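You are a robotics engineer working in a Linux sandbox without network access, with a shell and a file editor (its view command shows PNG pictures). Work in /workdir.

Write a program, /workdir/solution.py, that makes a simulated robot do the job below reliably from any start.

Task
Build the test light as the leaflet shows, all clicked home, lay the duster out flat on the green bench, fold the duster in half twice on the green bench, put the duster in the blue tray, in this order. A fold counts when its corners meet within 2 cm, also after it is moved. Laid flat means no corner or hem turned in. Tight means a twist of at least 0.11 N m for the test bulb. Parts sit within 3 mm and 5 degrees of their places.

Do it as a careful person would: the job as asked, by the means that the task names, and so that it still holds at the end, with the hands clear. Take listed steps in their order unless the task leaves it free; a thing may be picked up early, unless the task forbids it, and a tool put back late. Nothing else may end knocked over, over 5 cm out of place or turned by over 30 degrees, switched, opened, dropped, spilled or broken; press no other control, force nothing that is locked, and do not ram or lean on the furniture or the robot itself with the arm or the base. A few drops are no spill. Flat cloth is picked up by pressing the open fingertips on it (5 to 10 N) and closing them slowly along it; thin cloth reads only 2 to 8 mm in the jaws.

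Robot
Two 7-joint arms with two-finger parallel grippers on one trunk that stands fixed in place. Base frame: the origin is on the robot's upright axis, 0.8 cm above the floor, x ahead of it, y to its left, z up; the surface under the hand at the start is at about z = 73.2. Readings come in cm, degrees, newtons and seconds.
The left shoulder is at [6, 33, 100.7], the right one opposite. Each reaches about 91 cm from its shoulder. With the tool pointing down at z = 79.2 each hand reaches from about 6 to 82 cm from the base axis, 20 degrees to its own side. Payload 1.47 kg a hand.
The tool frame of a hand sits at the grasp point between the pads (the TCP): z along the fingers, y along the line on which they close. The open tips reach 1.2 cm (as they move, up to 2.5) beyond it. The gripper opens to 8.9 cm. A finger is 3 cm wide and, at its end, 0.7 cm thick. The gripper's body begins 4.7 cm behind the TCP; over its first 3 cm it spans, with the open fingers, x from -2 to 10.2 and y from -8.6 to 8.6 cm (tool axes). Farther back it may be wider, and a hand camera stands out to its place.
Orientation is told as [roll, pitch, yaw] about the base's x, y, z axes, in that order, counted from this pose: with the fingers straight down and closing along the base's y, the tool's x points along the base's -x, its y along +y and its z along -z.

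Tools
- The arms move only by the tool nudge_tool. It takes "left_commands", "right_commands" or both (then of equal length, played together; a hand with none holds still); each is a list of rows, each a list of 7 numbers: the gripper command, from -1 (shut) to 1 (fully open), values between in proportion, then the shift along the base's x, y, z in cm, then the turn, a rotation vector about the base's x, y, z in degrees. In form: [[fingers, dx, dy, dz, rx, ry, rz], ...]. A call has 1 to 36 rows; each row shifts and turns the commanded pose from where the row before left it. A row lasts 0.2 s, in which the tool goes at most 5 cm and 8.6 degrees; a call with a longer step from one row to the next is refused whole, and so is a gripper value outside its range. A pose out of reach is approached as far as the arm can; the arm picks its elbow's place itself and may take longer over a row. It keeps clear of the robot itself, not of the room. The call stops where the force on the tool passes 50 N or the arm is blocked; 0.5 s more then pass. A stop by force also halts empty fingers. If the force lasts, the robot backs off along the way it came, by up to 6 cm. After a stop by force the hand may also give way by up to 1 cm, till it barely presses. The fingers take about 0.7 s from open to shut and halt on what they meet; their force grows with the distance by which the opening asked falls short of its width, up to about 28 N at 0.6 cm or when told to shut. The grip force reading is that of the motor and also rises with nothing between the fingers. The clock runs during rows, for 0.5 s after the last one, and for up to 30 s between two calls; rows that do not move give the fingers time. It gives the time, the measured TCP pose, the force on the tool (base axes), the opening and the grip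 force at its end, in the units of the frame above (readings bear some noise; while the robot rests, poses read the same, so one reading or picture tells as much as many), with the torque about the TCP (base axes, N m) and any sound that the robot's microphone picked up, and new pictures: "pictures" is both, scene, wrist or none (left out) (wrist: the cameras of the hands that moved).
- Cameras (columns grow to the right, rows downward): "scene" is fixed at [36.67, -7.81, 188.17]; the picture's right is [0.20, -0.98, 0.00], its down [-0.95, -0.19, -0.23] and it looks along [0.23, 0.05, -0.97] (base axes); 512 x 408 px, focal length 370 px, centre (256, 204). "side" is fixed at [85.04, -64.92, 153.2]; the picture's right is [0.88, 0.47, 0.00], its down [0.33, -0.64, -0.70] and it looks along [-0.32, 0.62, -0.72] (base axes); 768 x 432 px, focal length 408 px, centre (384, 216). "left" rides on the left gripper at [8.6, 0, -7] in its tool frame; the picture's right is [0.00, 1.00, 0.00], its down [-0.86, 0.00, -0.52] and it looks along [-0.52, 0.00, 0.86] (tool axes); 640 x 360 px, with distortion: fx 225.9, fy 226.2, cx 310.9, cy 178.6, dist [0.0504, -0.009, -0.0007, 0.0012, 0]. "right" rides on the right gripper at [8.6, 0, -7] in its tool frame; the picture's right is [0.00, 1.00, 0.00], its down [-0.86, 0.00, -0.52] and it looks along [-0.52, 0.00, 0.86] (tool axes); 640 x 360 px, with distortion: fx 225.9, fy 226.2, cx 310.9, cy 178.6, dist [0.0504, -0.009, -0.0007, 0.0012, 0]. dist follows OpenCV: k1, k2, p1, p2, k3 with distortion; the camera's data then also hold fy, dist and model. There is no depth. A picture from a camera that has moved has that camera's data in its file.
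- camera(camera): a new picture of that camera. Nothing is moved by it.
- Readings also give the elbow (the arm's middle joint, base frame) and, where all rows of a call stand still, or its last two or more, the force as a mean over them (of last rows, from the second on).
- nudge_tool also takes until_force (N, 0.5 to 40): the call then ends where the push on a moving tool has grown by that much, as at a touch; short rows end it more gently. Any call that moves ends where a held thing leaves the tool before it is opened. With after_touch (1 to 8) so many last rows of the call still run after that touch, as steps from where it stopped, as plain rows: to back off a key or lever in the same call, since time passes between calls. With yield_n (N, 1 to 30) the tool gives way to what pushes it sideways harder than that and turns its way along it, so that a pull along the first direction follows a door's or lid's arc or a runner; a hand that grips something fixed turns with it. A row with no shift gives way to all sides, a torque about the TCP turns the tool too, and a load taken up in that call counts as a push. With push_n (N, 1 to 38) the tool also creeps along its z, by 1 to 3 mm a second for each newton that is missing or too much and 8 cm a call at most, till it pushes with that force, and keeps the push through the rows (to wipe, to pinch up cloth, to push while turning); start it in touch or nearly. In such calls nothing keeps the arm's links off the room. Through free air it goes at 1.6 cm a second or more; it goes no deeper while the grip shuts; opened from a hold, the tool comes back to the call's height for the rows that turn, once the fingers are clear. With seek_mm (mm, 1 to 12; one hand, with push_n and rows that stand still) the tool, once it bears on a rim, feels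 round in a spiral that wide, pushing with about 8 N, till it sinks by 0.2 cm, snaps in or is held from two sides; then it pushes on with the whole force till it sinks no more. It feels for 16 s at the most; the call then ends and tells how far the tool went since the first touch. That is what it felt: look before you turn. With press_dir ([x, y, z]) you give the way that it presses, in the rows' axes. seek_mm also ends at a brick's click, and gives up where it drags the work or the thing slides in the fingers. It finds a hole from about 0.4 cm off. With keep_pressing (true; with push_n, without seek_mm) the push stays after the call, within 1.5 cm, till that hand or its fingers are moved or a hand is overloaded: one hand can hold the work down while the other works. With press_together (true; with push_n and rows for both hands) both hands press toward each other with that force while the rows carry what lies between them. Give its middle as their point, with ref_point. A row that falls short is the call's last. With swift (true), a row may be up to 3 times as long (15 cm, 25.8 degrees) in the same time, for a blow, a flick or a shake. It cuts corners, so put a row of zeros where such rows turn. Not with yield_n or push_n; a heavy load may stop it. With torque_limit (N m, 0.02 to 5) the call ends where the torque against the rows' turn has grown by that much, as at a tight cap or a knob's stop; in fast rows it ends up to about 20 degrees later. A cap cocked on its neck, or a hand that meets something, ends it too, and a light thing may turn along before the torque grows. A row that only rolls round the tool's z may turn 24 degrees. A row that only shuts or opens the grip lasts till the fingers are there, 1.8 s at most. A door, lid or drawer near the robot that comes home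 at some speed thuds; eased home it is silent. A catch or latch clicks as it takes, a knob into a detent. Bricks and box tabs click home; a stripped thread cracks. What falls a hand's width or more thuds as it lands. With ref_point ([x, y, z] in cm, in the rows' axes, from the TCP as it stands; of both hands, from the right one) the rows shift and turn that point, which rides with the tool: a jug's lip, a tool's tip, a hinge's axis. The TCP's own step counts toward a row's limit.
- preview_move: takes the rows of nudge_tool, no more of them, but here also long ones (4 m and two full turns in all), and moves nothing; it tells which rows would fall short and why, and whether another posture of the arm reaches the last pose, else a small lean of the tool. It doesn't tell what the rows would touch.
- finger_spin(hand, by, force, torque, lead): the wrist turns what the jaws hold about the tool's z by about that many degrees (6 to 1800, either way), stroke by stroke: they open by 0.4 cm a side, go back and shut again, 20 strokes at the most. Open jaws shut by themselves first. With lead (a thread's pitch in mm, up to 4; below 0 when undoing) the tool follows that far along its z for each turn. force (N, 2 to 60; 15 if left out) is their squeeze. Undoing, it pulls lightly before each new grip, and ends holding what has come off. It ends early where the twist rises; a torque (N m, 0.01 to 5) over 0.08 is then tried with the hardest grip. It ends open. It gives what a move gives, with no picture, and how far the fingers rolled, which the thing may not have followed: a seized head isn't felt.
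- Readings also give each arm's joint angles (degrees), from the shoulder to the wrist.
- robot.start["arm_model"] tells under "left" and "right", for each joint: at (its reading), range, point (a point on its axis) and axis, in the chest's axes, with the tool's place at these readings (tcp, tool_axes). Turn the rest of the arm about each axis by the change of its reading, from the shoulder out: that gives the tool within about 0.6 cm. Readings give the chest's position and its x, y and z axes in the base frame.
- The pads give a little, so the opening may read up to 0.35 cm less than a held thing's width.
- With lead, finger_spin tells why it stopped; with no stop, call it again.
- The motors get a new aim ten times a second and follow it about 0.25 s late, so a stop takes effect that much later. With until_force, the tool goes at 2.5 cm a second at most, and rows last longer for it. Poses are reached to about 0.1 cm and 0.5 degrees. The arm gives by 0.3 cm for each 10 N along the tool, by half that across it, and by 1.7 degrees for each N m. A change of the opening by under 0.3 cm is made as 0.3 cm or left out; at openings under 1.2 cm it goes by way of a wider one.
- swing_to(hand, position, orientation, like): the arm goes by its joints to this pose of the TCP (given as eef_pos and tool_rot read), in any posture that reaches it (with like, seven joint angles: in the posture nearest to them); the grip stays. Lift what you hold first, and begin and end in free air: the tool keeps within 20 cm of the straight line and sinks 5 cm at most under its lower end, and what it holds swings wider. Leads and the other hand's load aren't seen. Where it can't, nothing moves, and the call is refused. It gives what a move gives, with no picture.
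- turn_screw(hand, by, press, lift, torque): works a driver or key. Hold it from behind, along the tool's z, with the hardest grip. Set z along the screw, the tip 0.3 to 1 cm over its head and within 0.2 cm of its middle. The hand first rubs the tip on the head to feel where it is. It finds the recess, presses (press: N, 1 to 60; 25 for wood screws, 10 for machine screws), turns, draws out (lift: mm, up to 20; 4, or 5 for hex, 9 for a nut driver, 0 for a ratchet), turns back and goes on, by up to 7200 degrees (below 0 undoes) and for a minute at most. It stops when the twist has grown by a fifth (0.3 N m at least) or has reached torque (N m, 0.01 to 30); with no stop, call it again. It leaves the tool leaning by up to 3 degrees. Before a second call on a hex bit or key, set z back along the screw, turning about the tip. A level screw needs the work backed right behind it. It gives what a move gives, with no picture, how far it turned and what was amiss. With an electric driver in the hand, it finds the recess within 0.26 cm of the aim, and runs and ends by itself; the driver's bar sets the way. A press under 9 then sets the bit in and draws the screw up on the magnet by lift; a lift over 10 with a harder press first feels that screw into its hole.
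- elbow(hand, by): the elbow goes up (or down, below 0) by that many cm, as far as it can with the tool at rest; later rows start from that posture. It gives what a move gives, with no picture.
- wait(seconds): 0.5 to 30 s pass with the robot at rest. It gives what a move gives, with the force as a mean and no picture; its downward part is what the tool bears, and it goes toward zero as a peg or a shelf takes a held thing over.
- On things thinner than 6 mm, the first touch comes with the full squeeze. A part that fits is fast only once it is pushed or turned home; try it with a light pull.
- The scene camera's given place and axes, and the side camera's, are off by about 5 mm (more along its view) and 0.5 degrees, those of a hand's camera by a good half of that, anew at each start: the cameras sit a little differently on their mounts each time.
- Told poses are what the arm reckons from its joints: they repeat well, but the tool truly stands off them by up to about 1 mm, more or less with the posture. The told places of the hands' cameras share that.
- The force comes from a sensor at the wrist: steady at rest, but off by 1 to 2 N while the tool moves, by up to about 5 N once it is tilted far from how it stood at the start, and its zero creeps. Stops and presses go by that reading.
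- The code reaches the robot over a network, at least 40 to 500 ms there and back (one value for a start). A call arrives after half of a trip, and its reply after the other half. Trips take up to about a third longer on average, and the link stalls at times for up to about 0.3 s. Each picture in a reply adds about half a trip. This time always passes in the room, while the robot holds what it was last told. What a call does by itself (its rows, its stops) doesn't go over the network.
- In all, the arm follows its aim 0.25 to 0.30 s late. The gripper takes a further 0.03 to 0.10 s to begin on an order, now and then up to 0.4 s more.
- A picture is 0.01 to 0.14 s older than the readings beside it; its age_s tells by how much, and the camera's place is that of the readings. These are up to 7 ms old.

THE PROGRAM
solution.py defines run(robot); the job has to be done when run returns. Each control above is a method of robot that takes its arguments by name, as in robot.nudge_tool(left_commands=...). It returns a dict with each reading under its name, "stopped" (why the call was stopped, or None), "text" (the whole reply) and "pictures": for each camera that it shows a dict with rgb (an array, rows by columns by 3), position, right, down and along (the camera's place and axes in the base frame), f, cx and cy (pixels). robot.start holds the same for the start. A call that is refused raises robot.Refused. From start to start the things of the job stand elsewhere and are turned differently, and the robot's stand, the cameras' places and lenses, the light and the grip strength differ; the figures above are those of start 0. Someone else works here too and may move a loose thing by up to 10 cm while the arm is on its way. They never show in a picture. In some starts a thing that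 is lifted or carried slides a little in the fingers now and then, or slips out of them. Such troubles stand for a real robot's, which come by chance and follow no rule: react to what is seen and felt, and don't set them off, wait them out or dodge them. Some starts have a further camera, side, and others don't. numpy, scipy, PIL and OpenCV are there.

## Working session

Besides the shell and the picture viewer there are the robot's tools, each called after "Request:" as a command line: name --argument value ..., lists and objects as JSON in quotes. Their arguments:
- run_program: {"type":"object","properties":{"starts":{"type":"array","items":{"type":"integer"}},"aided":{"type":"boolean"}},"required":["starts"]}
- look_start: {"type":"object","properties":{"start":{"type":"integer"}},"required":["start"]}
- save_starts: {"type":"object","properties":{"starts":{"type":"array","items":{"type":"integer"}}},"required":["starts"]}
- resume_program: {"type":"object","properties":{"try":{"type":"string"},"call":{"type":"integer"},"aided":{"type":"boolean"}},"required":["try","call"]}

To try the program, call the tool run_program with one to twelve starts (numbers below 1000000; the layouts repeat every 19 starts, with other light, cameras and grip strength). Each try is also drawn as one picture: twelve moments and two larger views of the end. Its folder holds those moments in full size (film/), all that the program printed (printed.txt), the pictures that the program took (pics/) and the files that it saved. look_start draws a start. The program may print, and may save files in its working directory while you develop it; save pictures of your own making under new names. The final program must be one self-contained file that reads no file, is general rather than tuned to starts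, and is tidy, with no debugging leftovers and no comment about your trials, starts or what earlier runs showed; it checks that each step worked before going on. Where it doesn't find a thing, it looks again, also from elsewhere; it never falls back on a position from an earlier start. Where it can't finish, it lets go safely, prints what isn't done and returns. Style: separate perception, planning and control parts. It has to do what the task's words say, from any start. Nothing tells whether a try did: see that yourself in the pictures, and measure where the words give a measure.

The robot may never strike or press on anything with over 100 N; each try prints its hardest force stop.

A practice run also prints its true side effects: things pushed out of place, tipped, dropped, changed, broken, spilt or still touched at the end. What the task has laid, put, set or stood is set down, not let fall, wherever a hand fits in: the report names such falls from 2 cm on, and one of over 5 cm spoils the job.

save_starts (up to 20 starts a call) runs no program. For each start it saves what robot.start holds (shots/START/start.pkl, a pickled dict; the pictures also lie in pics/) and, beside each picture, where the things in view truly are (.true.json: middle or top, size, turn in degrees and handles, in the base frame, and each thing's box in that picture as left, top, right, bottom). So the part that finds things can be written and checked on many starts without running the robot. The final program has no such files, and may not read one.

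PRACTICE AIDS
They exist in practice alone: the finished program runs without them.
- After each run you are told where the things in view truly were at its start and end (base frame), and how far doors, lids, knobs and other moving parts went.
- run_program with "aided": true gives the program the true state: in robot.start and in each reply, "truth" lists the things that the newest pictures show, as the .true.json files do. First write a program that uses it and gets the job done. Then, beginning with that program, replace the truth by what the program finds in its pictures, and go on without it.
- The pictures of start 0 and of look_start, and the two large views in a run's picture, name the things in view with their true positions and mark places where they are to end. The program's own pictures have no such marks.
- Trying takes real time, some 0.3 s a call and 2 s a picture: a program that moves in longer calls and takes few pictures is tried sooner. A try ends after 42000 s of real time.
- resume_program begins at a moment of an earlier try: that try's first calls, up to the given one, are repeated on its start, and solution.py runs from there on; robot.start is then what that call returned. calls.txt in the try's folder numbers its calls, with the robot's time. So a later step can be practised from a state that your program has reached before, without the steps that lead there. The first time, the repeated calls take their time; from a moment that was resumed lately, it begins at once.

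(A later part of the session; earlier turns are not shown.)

```bash
cd /workdir; ./cl.sh 075 'look|pinch|before|SHORT|EXC|STOP|laid|down' | sed 's/ z .*//; s/ #[0-9]*//' | cut -c1-130
```

```text
== 075_start1 31 50 59 83 92 96 96
 pinch0.83 0.22 al 22.3 -1.8 -1.9 21.8 ac 12.7 12.6 -14.8 -14.4
 laid al -12.2 -1.4 -1.1 -13.1 ac 13.4 11.7 -14.3 -13.5
 down al -5.2 -1.8 -2.2 -5.7 ac 12.8 11.3 -14.4 -14.6
look 1 f1 2.06 v31 1 a0.98 -10.3 25.9 13.4 13.4 26.8 27.8 -7.0 -6.1 -6.6 -7.1 13.7 11.9 -12.9 -13.3
 before al 13.1 13.5 -13.3 -10.9 ac -3.6 -4.1 -3.8 -3.0
 pinch0.36 al 8.6 10.1 -10.6 -7.9 ac -6.1 -6.5 -4.3 -3.1
 down al -7.9 -11.9 -12.2 -8.9 ac -6.3 -3.8 -3.9 -2.9
look 1 f2 5.06 v33 0 a1.05 -3.1 35.4  3.8 12.9 9.8 4.2 -8.7 -5.9 -6.0 -5.6 3.2 7.0 7.4 4.0
== 075_start10 30 50 95 93 97
 pinch0.23 0.2 al -1.6 -2.3 22.1 22.2 ac 13.8 -13.7 -13.9 13.3
 laid al -0.6 -0.8 -13.2 -15.6 ac 13.8 -13.6 -15.2 11.7
 down al -2.6 1.1 -4.9 -6.2 ac 13.3 -12.9 -14.3 12.8
look 10 f1 5.19 v29 1 a1.03 -7.2 26.9 14.1 13.4 27.1 27.6 -5.0 -2.4 -7.1 -7.0 13.6 -11.8 -13.9 13.3
 before al 11.7 13.8 -13.4 -13.3 ac 0.6 -4.1 -3.9 -2.0
 pinch0.31 al 8.9 9.9 -10.1 -9.0 ac -1.6 -6.8 -5.6 -4.4
 down al -9.8 -2.1 -6.4 -10.1 ac -0.8 10.6 -5.8 -0.2
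look 10 f2 16.95 v31 0 a1.02 -3.1 38.4 6.6 5.7 16.7 7.8 -1.2 3.6 -7.2 -0.3 3.9 -9.1 4.0 3.8
== 075_start11 36 48 80 85 96
 pinch0.18 0.22 al -2.2 -1.8 22.4 21.3 ac 13.9 -13.4 -13.8 13.2
 laid al -1.2 -0.4 -12.6 -15.3 ac 14.0 -13.2 -15.8 11.3
 down al -3.1 1.2 -5.1 -6.0 ac 13.8 -11.9 -14.0 13.2
look 11 f1 6.65 v31 1 a1.00 -5.9 28.6 13.5 13.8 27.2 27.7 -5.8 -0.8 -7.2 -6.9 13.8 -12.0 -13.8 13.4
 before al 12.2 14.0 -13.2 -13.2 ac 3.9 -2.5 -2.2 -1.4
 pinch0.3 al 9.5 8.4 -10.4 -9.9 ac 0.0 -6.5 -3.1 -3.0
 down al -2.9 -9.3 -9.8 -9.2 ac 3.0 -5.4 -5.8 -4.0
look 11 f2 11.54 v33 0 a0.89 -5. 35.9  8.8 11.3  1.7 15.1 -1.3 -3.4 -3.3 -2.4 -2.8 7.9 8.6 7.0
== 075_start14 32 53 78 78 86 89 97
PRINT The duster: there is no room to drag it; looking again.
 pinch0.24 0.24 al -2.5 -1.5 22.4 21.7 ac 13.4 -13.6 -13.6 13.7
 laid al -0.7 -0.5 -16.0 -13.8 ac 13.6 -13.6 -12.6 14.6
 down al 3.1 -2.3 -6.0 -4.5 ac 12.8 -13.3 -13.8 13.7
look 14 f1 7.78 v34 1 a0.99 -8.1 25.7 13.3 13.4 26.9 27.6 1.2 -5.1 -6.8 -6.6 13.1 -12.8 -13.8 13.7
 before al 11.9 13.9 -13.4 -12.3 ac -3.2 -3.7 -3.6 4.2
 pinch0.29 al 8.7 10.1 -10.4 -9.3 ac -3.3 -6.3 -4.5 2.3
 down al -9.1 -10.3 -10.3 -10.0 ac -1.7 -6.7 -6.2 -0.1
look 14 f2 6.66 v37 0 a1.00 -3.8 36.1 12.7 9.3 13.4 13.8 -2.3 -6.7 -6.3 -0.5 4.8 7.3 7.1 5.2
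== 075_start17 29 46 66 90 94
 pinch0.2 0.2 al -2.0 -2.0 22.1 21.9 ac 13.5 -13.1 -14.0 13.3
 laid al -1.3 -0.5 -13.3 -15.7 ac 13.7 -13.1 -15.4 11.6
 down al -2.7 -1.3 -5.1 -5.7 ac 13.9 -12.1 -14.0 13.3
look 17 f1 3.72 v32 1 a1.05 -10.2 26.6 13.9 14.6 27.1 27.4 -5.2 -3.8 -7.0 -7.0 13.9 -12.0 -13.9 13.3
 before al 12.1 14.0 -13.1 -13.5 ac 0.7 -2.4 -2.3 -0.5
 pinch0.27 al 9.0 10.9 -10.0 -10.4 ac -1.0 -4.0 -3.8 -2.3
 down al -7.8 -12.0 -10.7 -10.8 ac 0.7 -2.6 -2.8 -1.4
look 17 f2 5.57 v35 1 a1.01 -3.3 36.  12.9 14.5 13.7 12.4 -3.3 -6.2 -6.5 -5.1 2.9 7.4 6.1 6.1
== 075_start20 31 49 59 83 96
 pinch1.04 0.25 al 22.0 -1.9 -2.6 22.0 ac 12.8 12.8 -14.5 -14.1
 laid al -13.4 -1.0 -1.1 -13.0 ac 12.3 12.7 -13.6 -14.5
 down al -5.6 -2.2 -2.6 -5.4 ac 12.8 12.6 -14.0 -14.1
look 20 f1 2.65 v33 1 a0.99 -10.2 28.1 13.3 13.9 26.6 27.7 -7.2 -6.3 -4.6 -7.2 13.3 12.9 -13.5 -13.1
 before al 13.8 13.4 -13.0 -12.6 ac 0.2 -2.4 -2.3 -1.4
 pinch0.31 al 11.3 10.9 -9.0 -7.2 ac -1.7 -3.9 -5.0 -4.2
 down al -11.9 -11.6 -9.3 -7.6 ac -1.4 -3.2 -5.4 -3.9
look 20 f2 4.74 v36 0 a0.99 -3.8 36.3 11.9 14.1 12.4 1.4 -2.6 -4.4 -7.3 -6.4 7.6 7.9 6.6 4.8
== 075_start26 32 49 72 79 91 97
 pinch0.36 0.24 al -2.1 -2.2 22.4 21.9 ac 13.7 -12.9 -13.5 14.2
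 laid al -1.4 -0.8 -13.9 -15.5 ac 13.8 -12.5 -15.2 12.2
 down al -2.7 -0.9 -4.9 -5.8 ac 13.5 -10.9 -13.8 13.5
look 26 f1 4.83 v31 1 a0.99 -1.6 28.6 13.4 13.3 27.1 27.8 -6.0 -3.0 -7.1 -7.0 13.5 -11.4 -14.0 13.3
 before al 11.5 14.1 -13.2 -13.2 ac 0.2 -3.8 -3.9 -2.9
 pinch0.84 al 9.0 10.8 -9.3 -9.2 ac -1.2 -5.7 -6.5 -5.4
 before al 11.3 13.4 -13.4 -13.2 ac 0.4 -3.6 -4.4 -3.1
 pinch0.52 al 8.3 9.7 -9.4 -9.5 ac -0.8 -5.5 -6.1 -4.9
 down al -6.9 -9.4 -9.6 -9.3 ac 1.4 -5.5 -5.6 -4.7
look 26 f2 7.65 v34 1 a0.98 -3. 34.5 13.2 13.4 13. 14.2 -0.8 -6.9 -6.9 -6.2 2.5 7.0 7.0 6.7
== 075_start29 30 50 95 91 97
 pinch0.25 0.25 al -2.7 -2.3 21.9 21.6 ac 13.9 -13.5 -13.8 13.6
 laid al -1.2 -0.9 -13.1 -13.5 ac 13.9 -13.5 -14.1 13.3
 down al -0.4 0.3 -4.9 -5.6 ac 13.9 -12.1 -13.8 13.5
look 29 f1 5.56 v29 1 a0.99 -7.2 28.3 13.1 13.2 27. 28.2 -1.6 -1.4 -6.7 -6.7 14.2 -12.3 -13.8 13.7
 before al 12.5 14.1 -13.4 -13.9 ac 3.4 -1.9 -1.9 3.3
 pinch0.29 al 10.2 9.8 -9.8 -12.4 ac 1.3 -4.6 -3.8 0.7
 down al -9.8 -9.6 -10.0 -12.4 ac 0.0 -4.9 -3.8 -0.3
look 29 f2 5.32 v31 0 a0.86 -4.3 35.4  3. 13.4 11.9 9.2 -1.4 -6.3 -5.1 -1.0 5.1 6.4 6.5 7.2
== 075_start30 36 48 79 85 96 96 97
 pinch0.24 0.24 al -1.7 -2.3 22.2 22.1 ac 13.9 -13.4 -14.4 13.1
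 laid al -0.8 -0.8 -12.8 -15.3 ac 14.0 -13.4 -15.7 11.6
 down al -2.8 1.4 -5.1 -5.4 ac 13.8 -13.2 -14.1 13.4
look 30 f1 4.63 v33 1 a1.00 -1.4 25.5 13.4 12.5 27.1 27.8 -5.8 -0.9 -5.5 -6.6 13.5 -13.5 -13.9 13.2
 before al 13.7 14.1 -13.0 -13.2 ac 2.2 -2.4 -3.6 -2.8
 pinch0.35 al 10.7 9.6 -9.6 -9.1 ac 0.1 -6.5 -6.1 -5.3
 down al -10.4 -7.7 -11.8 -9.0 ac -0.0 -8.7 -4.0 -5.6
look 30 f2 9.18 v36 0 a1.09 -4.3 36.9  1.7 12.7 12.3 6.9 1.1 -7.9 -1.8 -4.6 4.8 6.8 8.0 6.4
== 075_start33 32 53 78 78 91 93 97
PRINT The duster: there is no room to drag it; looking again.
 pinch0.19 0.27 al -1.4 -2.6 22.1 22.0 ac 13.6 -13.6 -14.0 13.2
 laid al -0.5 -1.1 -12.8 -15.1 ac 13.8 -13.5 -15.2 12.0
 down al -2.5 1.8 -4.9 -5.7 ac 13.5 -11.8 -14.0 13.3
look 33 f1 5.16 v34 1 a1.00 -7.7 23.9 13.6 13.3 27.3 27.5 -5.3 -1.5 -6.5 -7.0 13.6 -12.8 -14.1 13.3
 before al 12.5 13.8 -13.4 -13.6 ac 2.9 -2.1 -2.3 -0.8
 pinch0.46 al 9.4 10.2 -10.3 -10.3 ac 1.6 -3.5 -2.4 -1.8
 down al -8.0 -10.4 -11.6 -10.4 ac -0.8 -3.3 -1.0 -2.0
look 33 f2 3.60 v36 0 a1.04 -2.8 35.  13.8 10.8 12.4 13.4 -4.9 -7.2 -4.8 -5.3 4.1 6.7 7.7 6.8
== 075_start36 29 46 65 90 95
 pinch0.23 0.23 al -3.0 -2.0 22.1 21.3 ac 13.6 -13.3 -13.7 13.6
 laid al -1.5 -0.7 -13.2 -14.0 ac 13.8 -13.2 -14.5 12.8
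 down al -0.6 -2.0 -5.4 -5.4 ac 14.2 -11.9 -13.8 13.6
look 36 f1 4.95 v32 1 a1.04 -9. 27.9 14. 14.4 26.9 27.1 -2.0 -4.3 -7.4 -6.9 13.8 -12.1 -14.1 13.4
 before al 12.4 14.3 -13.1 -13.5 ac -1.4 -4.4 -3.9 1.0
 pinch0.32 al 8.8 10.1 -9.8 -10.7 ac -3.3 -6.9 -5.1 -0.3
 down al -8.7 -9.9 -10.5 -10.9 ac -2.8 -7.5 -4.5 0.3
look 36 f2 7.99 v34 0 a1.16 -3.4 36.1  2. 14.9 13.1 12.9 -4.0 -8.3 -5.3 -0.4 4.6 7.0 6.8 5.9
== 075_start7 32 48 68 72 89 97 96 93 97 94 96 89 97 95 97 88 95 94 97 94 94 91 96 94 98 95 97 95 97
 229 nudge_tool STOPPED stopped in row 3 left hand: the force on the tool passed its limit at 56 N the readings are from after the
PRINT The duster: stopped in row 3 left hand: the force on the tool passed its limit at 56 N the readings are from after the stop;
 pinch0.23 0.23 al 22.5 22.0 -2.6 -2.2 ac -13.8 13.4 13.6 -13.8
 laid al -14.4 -14.9 -0.3 -0.9 ac -14.3 12.6 13.8 -13.5
 down al -5.4 -5.5 1.6 0.7 ac -13.7 13.1 13.3 -13.3
look 7 f1 8.47 v53 1 a1.00  2.9 29.8 13.4 13.8 27.2 27.3 -7.2 -6.8 1.7 -1.2 -13.8 13.4 13.5 -13.7
 before al 13.7 13.6 -13.6 -13.5 ac -6.4 2.1 2.5 -3.4
 pinch0.29 al 12.0 8.4 -9.3 -11.7 ac -3.1 4.9 5.5 0.0
 down al -9.7 -10.4 -10.2 -12.0 ac 1.0 1.9 4.3 -2.8
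look 7 f2 7.64 v55 0 a0.87 -0.9 33.9 12.7 10.8 12.5 2.1 -2.5 -3.2 -5.4 2.0 -5.4 -6.7 -7.4 -6.9
```

```bash
cd /workdir
cat > dev/y.py <<'E'
def begin(robot,state):
    c=load_state(robot,'/workdir/runs/'+state+'.state'); f=Folder.__new__(Folder); f.cell,f.scene,f.hand=c,c.scene,c.left; f.__dict__.update(c.folder); CUR[0]=None; return f
def setlay(f,lay):
    f.lay=lay; f.sgn=np.sign(lay.stations[-1,0,:2,1]@lay.along); C=corners(f.hand.frame)[:,:2]
    if len(f.folds)==1:
        lead=(C-C.mean(0))@lay.along>0; top=np.isin(range(4),f.tops); ORDER[0]=f.order=np.argsort(np.where(lead,1-top,2+top))
def run(robot):
    try: exp(robot)
    except Done: pass
    except Exception as e: log('EXC',traceback.format_exc()[-600:])
E
cat > dev/v.py <<'E'
def exp(robot):
    f=begin(robot,'074_start10/c126'); h=f.hand; d=f.look(); F2[:2]=1.2,0.3
    lay=plan_second_fold(f.scene,h,d,f.folds); setlay(f,lay); P=lay.stations[0,0]
    h.travel(f.scene.space(),raised(P,5),6.5); h.rest()
    def r(t): rel(f,'%s w%.2f F%.0f z%.2f'%(t,h.opening,h.force[2],h.pose[2,3]-tip_reach(h.opening)))
    for push,seq in ((8,[(6.5,6.5),(6.5,5.6,4.7,3.8,3,2.2),(2.2,2.2,2.2),(2.2,1.7,1.2),(0,)]),(16,[(6.5,6.5),(6.5,5.6,4.7,3.8,3,2.2),(2.2,2.2,2.2),(2.2,1.7,1.2),(0,)]),(8,[(6.5,6.5),(6.5,*np.linspace(6.5,1.2,7),0)])):
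        h.move(P,step=2.5)
        for s in seq: h.fingers(*s,push=push); r('p%d'%push)
        h.fingers(*np.linspace(1.3,7.3,7),push=push); r('un'); h.move(raised(P,2.5)); h.move(raised(P,2.6),opening=6.5)
E
./build.sh dev/trace.py dev/x1.py dev/y.py dev/v.py; cat last.sh
```

```text
#!/bin/bash
d=$(ls -d /workdir/runs/*|tail -1); cut -c1-${1:-150} $d/log.txt; tail -1 $d/calls.txt
```

Request:
resume_program --try "074_start10" --call 126 --aided true

```text
start 10: the program ran to its end; ended at 378 s after 35 calls; force stops 0; side effects: none; picture: runs/076_start10/film.png
truly, at the start (base frame, cm): skirt ring middle [42.9, -14.4, 73.9], turned -165.0 degrees; bulb holder middle [73.3, -5.7, 75.0], turned 55.0 degrees; test bulb middle [46.6, 0.5, 75.0], turned 160.0 degrees; switch module middle [69.5, -13.2, 74.2], turned 115.0 degrees; fuse bridge middle [62.4, 3.1, 73.7], turned 36.0 degrees; pilot neon middle [49.5, -9.0, 73.7], turned 156.0 degrees; probe terminal middle [60.5, -23.7, 73.7], turned 92.0 degrees; duster middle [54.9, 20.9, 74.7], its own corners [[49.1, 29.4, 73.1], [50.1, 19.6, 73.2], [55.7, 14.1, 75.4], [60.2, 25.5, 73.1]], 30% lying open; green bench top [65.2, -29.4, 73.0], turned -98.0 degrees; blue tray top [61.2, 45.5, 73.4], turned -98.0 degrees; solder reel middle [50.1, -39.3, 77.4], turned -98.0 degrees; folded beige shorts middle [46.5, -41.3, 75.4], turned -97.0 degrees; folded beige shorts middle [44.5, -42.5, 73.8], turned -100.0 degrees; leaflet middle [89.4, -8.0, 86.3], turned -93.0 degrees; red tape middle [42.4, -46.7, 77.2], turned -98.0 degrees; dish middle [67.5, -47.9, 74.1], turned -98.0 degrees
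truly, at the end (base frame, cm): skirt ring middle [42.9, -14.4, 73.9], turned -165.0 degrees; bulb holder middle [73.3, -5.7, 75.0], turned 55.0 degrees; test bulb middle [47.5, -0.3, 75.0], turned -90.0 degrees; switch module middle [69.5, -13.2, 74.2], turned 115.0 degrees; fuse bridge middle [63.0, 1.5, 73.7], turned 1.0 degrees; pilot neon middle [49.5, -9.0, 73.7], turned 156.0 degrees; probe terminal middle [60.5, -23.7, 73.7], turned 92.0 degrees; duster middle [52.7, 20.5, 73.2], its own corners [[47.4, 34.7, 73.2], [45.2, 7.8, 73.2], [45.4, 7.1, 73.1], [47.3, 34.5, 73.1]], 50% lying open; green bench top [65.2, -29.4, 73.0], turned -98.0 degrees; blue tray top [61.2, 45.5, 73.4], turned -98.0 degrees; red tape middle [42.4, -46.7, 77.2], turned -98.0 degrees; folded beige shorts middle [46.5, -41.3, 75.4], turned -97.0 degrees; solder reel middle [50.1, -39.3, 77.4], turned -98.0 degrees; folded beige shorts middle [44.5, -42.5, 73.8], turned -100.0 degrees; blue tray middle [61.2, 45.5, 74.4], turned -98.0 degrees; dish middle [67.5, -47.9, 74.1], turned -98.0 degrees
```

```bash
cd /workdir; cat > l.sh <<'E'
#!/bin/bash
# logs of the last N runs
for d in $(ls -d /workdir/runs/* | tail -${1:-1}); do echo "= $(basename $d)"; grep -E "${2:-.}" $d/log.txt | cut -c6-190 | sed "s/  */ /g; s/[][,'()]//g; s/ #[0-9]*//"; done
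E
chmod +x l.sh; ./l.sh | sed 's/ z .*//'
```

```text
= 076_start10
look 10 f1 0.36 v1 1 a0.99 -7. 28.3 13.3 13.2 27.3 27.6 -6.8 -6.3 -6.6 -6.8 13.5 -13.9 -13.9 13.5
 p8 w6.55 F7 z0.13 al 14.2 14.2 -13.2 -13.1 ac -5.2 -5.5 -5.7 -5.6
 p8 w2.11 F9 z0.13 al 11.9 12.2 -11.0 -11.0 ac -5.2 -5.5 -5.8 -5.9
 p8 w2.11 F9 z0.13 al 11.9 12.2 -11.0 -11.0 ac -5.2 -5.5 -5.8 -5.9
 p8 w1.21 F8 z0.13 al 11.4 12.1 -10.5 -10.5 ac -5.3 -5.5 -5.9 -5.9
 p8 w0.27 F9 z0.09 al 10.8 12.1 -10.5 -10.4 ac -5.5 -5.3 -5.7 -5.8
 un w7.37 F6 z0.17 al 13.3 13.9 -13.6 -13.8 ac -5.2 -5.0 -5.5 -5.6
 p16 w6.67 F15 z0.09 al 13.2 13.8 -13.5 -13.6 ac -5.3 -5.2 -5.8 -5.8
 p16 w2.46 F18 z-0.17 al 9.0 10.4 -10.1 -10.4 ac -6.2 -6.0 -6.0 -5.9
 p16 w2.46 F17 z-0.17 al 9.0 10.4 -10.1 -10.4 ac -6.2 -6.0 -6.0 -5.9
 p16 w1.29 F18 z0.04 al 9.0 10.3 -10.1 -10.4 ac -6.2 -6.0 -6.0 -5.9
 p16 w0.27 F16 z0.12 al 9.0 10.3 -10.1 -10.4 ac -6.2 -6.0 -6.0 -6.0
 un w7.41 F3 z0.05 al 12.4 13.6 -13.6 -13.8 ac -5.9 -5.6 -5.3 -5.2
 p8 w6.59 F7 z0.13 al 12.4 13.5 -13.6 -13.9 ac -5.9 -5.5 -5.3 -5.2
 p8 w0.31 F9 z0.13 al 9.2 10.5 -10.5 -10.8 ac -5.9 -5.5 -5.5 -5.5
 un w7.22 F9 z0.14 al 12.7 13.4 -14.0 -14.2 ac -5.7 -5.4 -5.3 -5.2
 29 nudge_tool STOPPED stopped in row 1 left hand: the held thing left the tool; the commanded pose is now the measured one
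```

```bash
cd /workdir && wc -l src/*.py dev/*.py | tail -60
```

```text
   112 src/00_head.py
   169 src/10_models.py
   118 src/20_view.py
    65 src/24_board.py
    90 src/26_parts.py
    82 src/28_bench.py
    77 src/30_cloth.py
    62 src/40_arm.py
   148 src/45_space.py
   219 src/50_grasp.py
   153 src/55_fold.py
   236 src/60_hand.py
    96 src/70_cell.py
   257 src/75_build.py
   165 src/80_duster.py
    25 src/90_run.py
    10 dev/a1.py
    27 dev/base0.py
     5 dev/c1.py
    24 dev/cal0.py
   167 dev/ch.py
   115 dev/cl0.py
    10 dev/crops.py
    36 dev/e1.py
    28 dev/e2.py
    15 dev/e3.py
    22 dev/e3h.py
    14 dev/e4.py
     7 dev/e5.py
    12 dev/e6.py
     9 dev/e7.py
    22 dev/e8.py
     8 dev/ed.py
    86 dev/fake.py
    20 dev/fold0.py
    56 dev/hooks.py
    27 dev/kin0.py
    19 dev/lay.py
  2130 dev/lib.py
    14 dev/mont.py
    11 dev/pic.py
    20 dev/pv.py
     9 dev/shots.py
     9 dev/st.py
    11 dev/t1.py
    17 dev/t2.py
    22 dev/t3.py
     6 dev/tops.py
    90 dev/trace.py
     9 dev/v.py
    14 dev/w1.py
    28 dev/x1.py
    10 dev/y.py
  5213 total
```

```bash
cd /workdir && cat src/55_fold.py
```

```text
def cloth_poses(space, hand, tips, attitudes, opening, leans=0.0, margin=0.5):
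    """The easiest poses that bring the fingertips' lowest edge through the points, or None, and their cost.

    `attitudes` offers an azimuth, a lean and a cost for the whole way; `leans` adds a lean for each point.
    Off the surface, the hand leans further where that eases its reach.
    """
    best, lowest, easings = None, np.inf, np.array([0, 8, -8, 16, -16, 26, -26, 38])
    leans = leans + easings[:, None, None] * heading(hand.outward(tips)) * (tips[:, 2:] > 1.5)
    for azimuth, lean, cost in sorted(attitudes, key=lambda offer: offer[2]):
        if cost >= lowest:
            break
        rotations = np.array([[attitude(azimuth, lean + more) for more in row] for row in leans])
        to_middle = UP * np.abs(rotations[..., 2, :1]) + at_height(lean / max(length(lean), 12), 0)
        poses = tips_at(tips + PAD_HALF_WIDTH * to_middle, rotations, opening)
        costs = space.strain(hand, poses.reshape(-1, 4, 4)).reshape(poses.shape[:2]) + np.abs(easings)[:, None] / 12
        poses = poses[np.argmin(costs, 0), np.arange(len(tips))]
        cost += costs.min(0).sum() / 2
        gap = space.clearance(poses, opening).min() if cost < lowest else 0
        if gap > margin and cost + 3 * max(1.2 - gap, 0) < lowest:
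            best, lowest = poses, cost + 3 * max(1.2 - gap, 0)
    return best, lowest


def pinch_attitudes(*sides):
    """Attitudes with the camera on one of these sides and both fingertips at the same height."""
    return [(bearing(side), side * lean, abs(lean) / 4) for side in sides for lean in (0, 7, -7, 14, -14, 21, -21, 28)]


def plan_tug(space, hand, duster, way, goal):
    """Poses that press on the duster's corner that points that way, and drag it to the goal or as near as is clear."""
    liking = duster.points @ unit(way) + 10 * duster.sharpness
    for _ in range(6):
        index = np.argmax(liking)
        start = duster.points[index] + 1.4 * duster.inward[index]
        liking[length(duster.points - start) < 2.5] = -np.inf
        outward = heading(hand.outward(start))
        attitudes = [(bearing(goal - start) + flip + angle, outward * lean, abs(angle) / 30 + abs(lean) / 8)
                     for flip in (0, 180) for angle in (0, 30, -30, 60, -60, 90) for lean in (0, 12, -12, 24, -24, 36)]
        for share in (1, 0.9, 0.8, 0.6):
            way_along = np.linspace(start, start + share * (goal - start), 6)
            tips = at_height(way_along[[0, *range(6), -1]], [7] + [PRESS_HEIGHT] * 6 + [7])
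            poses, _ = cloth_poses(space, hand, tips, attitudes, TUG_OPENING, margin=0.8)
            if poses is not None:
                return poses[[0, 1, -2, -1]]
    raise Mishap("there is no room to drag it")


@dataclass
class Lay:
    """How hands pinch up the duster and lay it down again. Each station has a pose for each hand."""

    hands: tuple
    stations: np.ndarray
    along: np.ndarray
    width: float
    cost: float


def plan_lay(scene, space, hands, line, shares, along, width, way, starts):
    """The easiest way to pinch the duster on a line across it, lift it clear and draw it along as it sinks. Or None.

    Each hand pinches at its share of the line. `way` lists a run, a height and a backward lean for each station.
    The runs count from one of the `starts` along from the line, the first of which is liked best.
    """
    runs, heights, leans = np.transpose(way)
    across, best = unit(line[0] - line[1]), None
    sides = [across] if len(hands) > 1 else [across, -across]
    for start in starts:
        swept = np.linspace(*line, 15)[:, None] + (start + np.arange(3, 19)[:, None]) * along
        room = min(space.tree.query(at_height(swept, 0.5))[0].min(), swept[..., 0].min() - scene.low[0] - 1)
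        if room < 0.3:
            continue
        stations, cost = [], abs(start - starts[0]) / 6 + max(2 - room, 0)
        for hand, share in zip(hands, shares):
            pinch = line[0] + (line[1] - line[0]) * share
            tips = at_height(pinch + np.outer([0, start / 3, *(start + runs)], along), [PRESS_HEIGHT, 11, *heights])
            poses, effort = cloth_poses(space, hand, tips, pinch_attitudes(*sides), width, np.outer([0, 0, *leans], -along))
            stations, cost = stations + [poses], cost + effort
        if cost < (best.cost if best else np.inf):
            best = Lay(hands, np.stack(stations, 1), along, width, cost)
    return best


def easiest(lays):
    return min(filter(None, lays), key=lambda lay: lay.cost, default=None)


def plan_first_fold(scene, space, hands, corners):
    """Both hands lift the duster by its near or far hem, lay its lower half down and bring the hem back over that."""
    hang = DUSTER_SIDE - HEM_INSET - HEM_WIDTH / 2
    way = [(0, hang + 2.8, 0), (0, hang + 1.5, 0), (4, hang - 0.6, 0), (8.2, hang - 3, 0), (18, 12, 0),
           (17.5, 8.3, 0), (14.3, 6.3, 0), (11.3, 3.8, 0), (9.3, 2, 0), (9.9, PRESS_HEIGHT, 0)]
    return easiest(plan_lay(scene, space, hands, held + HEM_INSET * unit(free - held), (0.07, 0.93), unit((free - held).sum(0)),
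                            HEM_WIDTH, way, (-1, -4, 2, -7, 5, 8, 11)) for held, free in (corners, corners[::-1]))


def folding_place(scene, hands):
    """Where between the board and the tray the open duster is easiest to fold."""
    space, square = scene.space(), np.array([[(-1, 1), (-1, -1)], [(1, 1), (1, -1)]]) * DUSTER_SIDE / 2
    roomiest = np.array([scene.low[0] + 19.5, (BOARD_SIZE[1] / 2 + scene.tray[1, 3] - TRAY_SIDE / 2) / 2])
    best, lowest = roomiest, np.inf
    for offset in itertools.product((0, -3, 3, 6), (0, 1.5, -1.5)):
        lay = length(offset) < lowest and plan_first_fold(scene, space, hands, square + roomiest + offset)
        if lay and lay.cost + length(offset) < lowest:
            best, lowest = roomiest + offset, lay.cost + length(offset)
    return best


def plan_carry(scene, hand, middle, pinch, along, way, yaws):
    """The easiest way to pinch up the duster and draw it over a wall of the tray, whose rim combs its hems back. Or None.

    The fingers close in the direction `along`, and the hand swivels that to one of the `yaws`.
    `way` lists a run from the tray's middle, a height and a backward lean for each station.
    """
    space, (runs, heights, leans), lays = scene.space(), np.transpose(way), []
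    left = heading(bearing(along) + 90)
    for side in (left, -left):
        tips = at_height([pinch, pinch], [PRESS_HEIGHT, heights[0]])
        lift, cost = cloth_poses(space, hand, tips, pinch_attitudes(side), PLEAT_WIDTH)
        for yaw in yaws if lift is not None else ():
            swivel = wrap(yaw - bearing(along))
            lane = scene.tray[:2, 3] + (pinch - middle) @ left * heading(yaw + 90)
            held = (*azimuth_and_lean(turn(UP * swivel) @ lift[0, :3, :3]), cost + abs(swivel) / 60)
            poses, total = cloth_poses(space, hand, at_height(lane + np.outer(runs, heading(yaw)), heights), [held],
                                       PLEAT_WIDTH, np.outer(leans, -heading(yaw)))
            if poses is not None:
                lays.append(Lay((hand,), np.concatenate([lift, poses])[:, None], heading(yaw), PLEAT_WIDTH, total))
    return easiest(lays)


def plan_second_fold(scene, hand, duster, folds):
    """One hand lifts the strip by its middle until both halves hang, and lays them down together beside the tray."""
    yaws, hang = bearing(scene.tray[:3, 0]) + np.arange(0, 360, 90), (DUSTER_SIDE - PLEAT_WIDTH) / 2
    yaw = yaws[np.argmax(heading(yaws) @ (duster.middle - scene.tray[:2, 3]))]
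    to_crease, along = duster.axes(folds[0])
    along = along * np.sign(along @ heading(yaw))
    middle = duster.corners().mean((0, 1))
    way = [(5, hang + 5.2, 0), (5, hang + 2.2, 0), (9.5, hang + 1.5, 0), (13.5, hang - 0.2, 0), (17, 7.3, 8),
           (20.5, 3.5, 21), (24, 1.2, 30), (27.5, 6, 20)]
    return plan_carry(scene, hand, middle, middle - F2[0] * to_crease - F2[1] * along, along, way, [yaw])


def plan_stow(scene, hand, duster, folds):
    """One hand lifts the folded duster beside its first crease, and lays it in the tray with its hems trailing."""
    along, to_crease = (duster.axes(fold)[0] for fold in folds)
    way = [(-13.5, 11.5, 0), (-13.5, 8, 0), (-10, 7.2, 0), (-7, 5.8, 0), (-4, 4.2, 0), (-1, 2.6, 0), (3, 1, 0)]
    return plan_carry(scene, hand, duster.middle, duster.middle + ST[0] * along - ST[1] * to_crease, along, way,
                      bearing(scene.tray[:3, 0]) + np.arange(0, 360, 90))


F1, F2, ST = [5], [1.2, 0.65, 8], [2.2, 1.5, 12]
```

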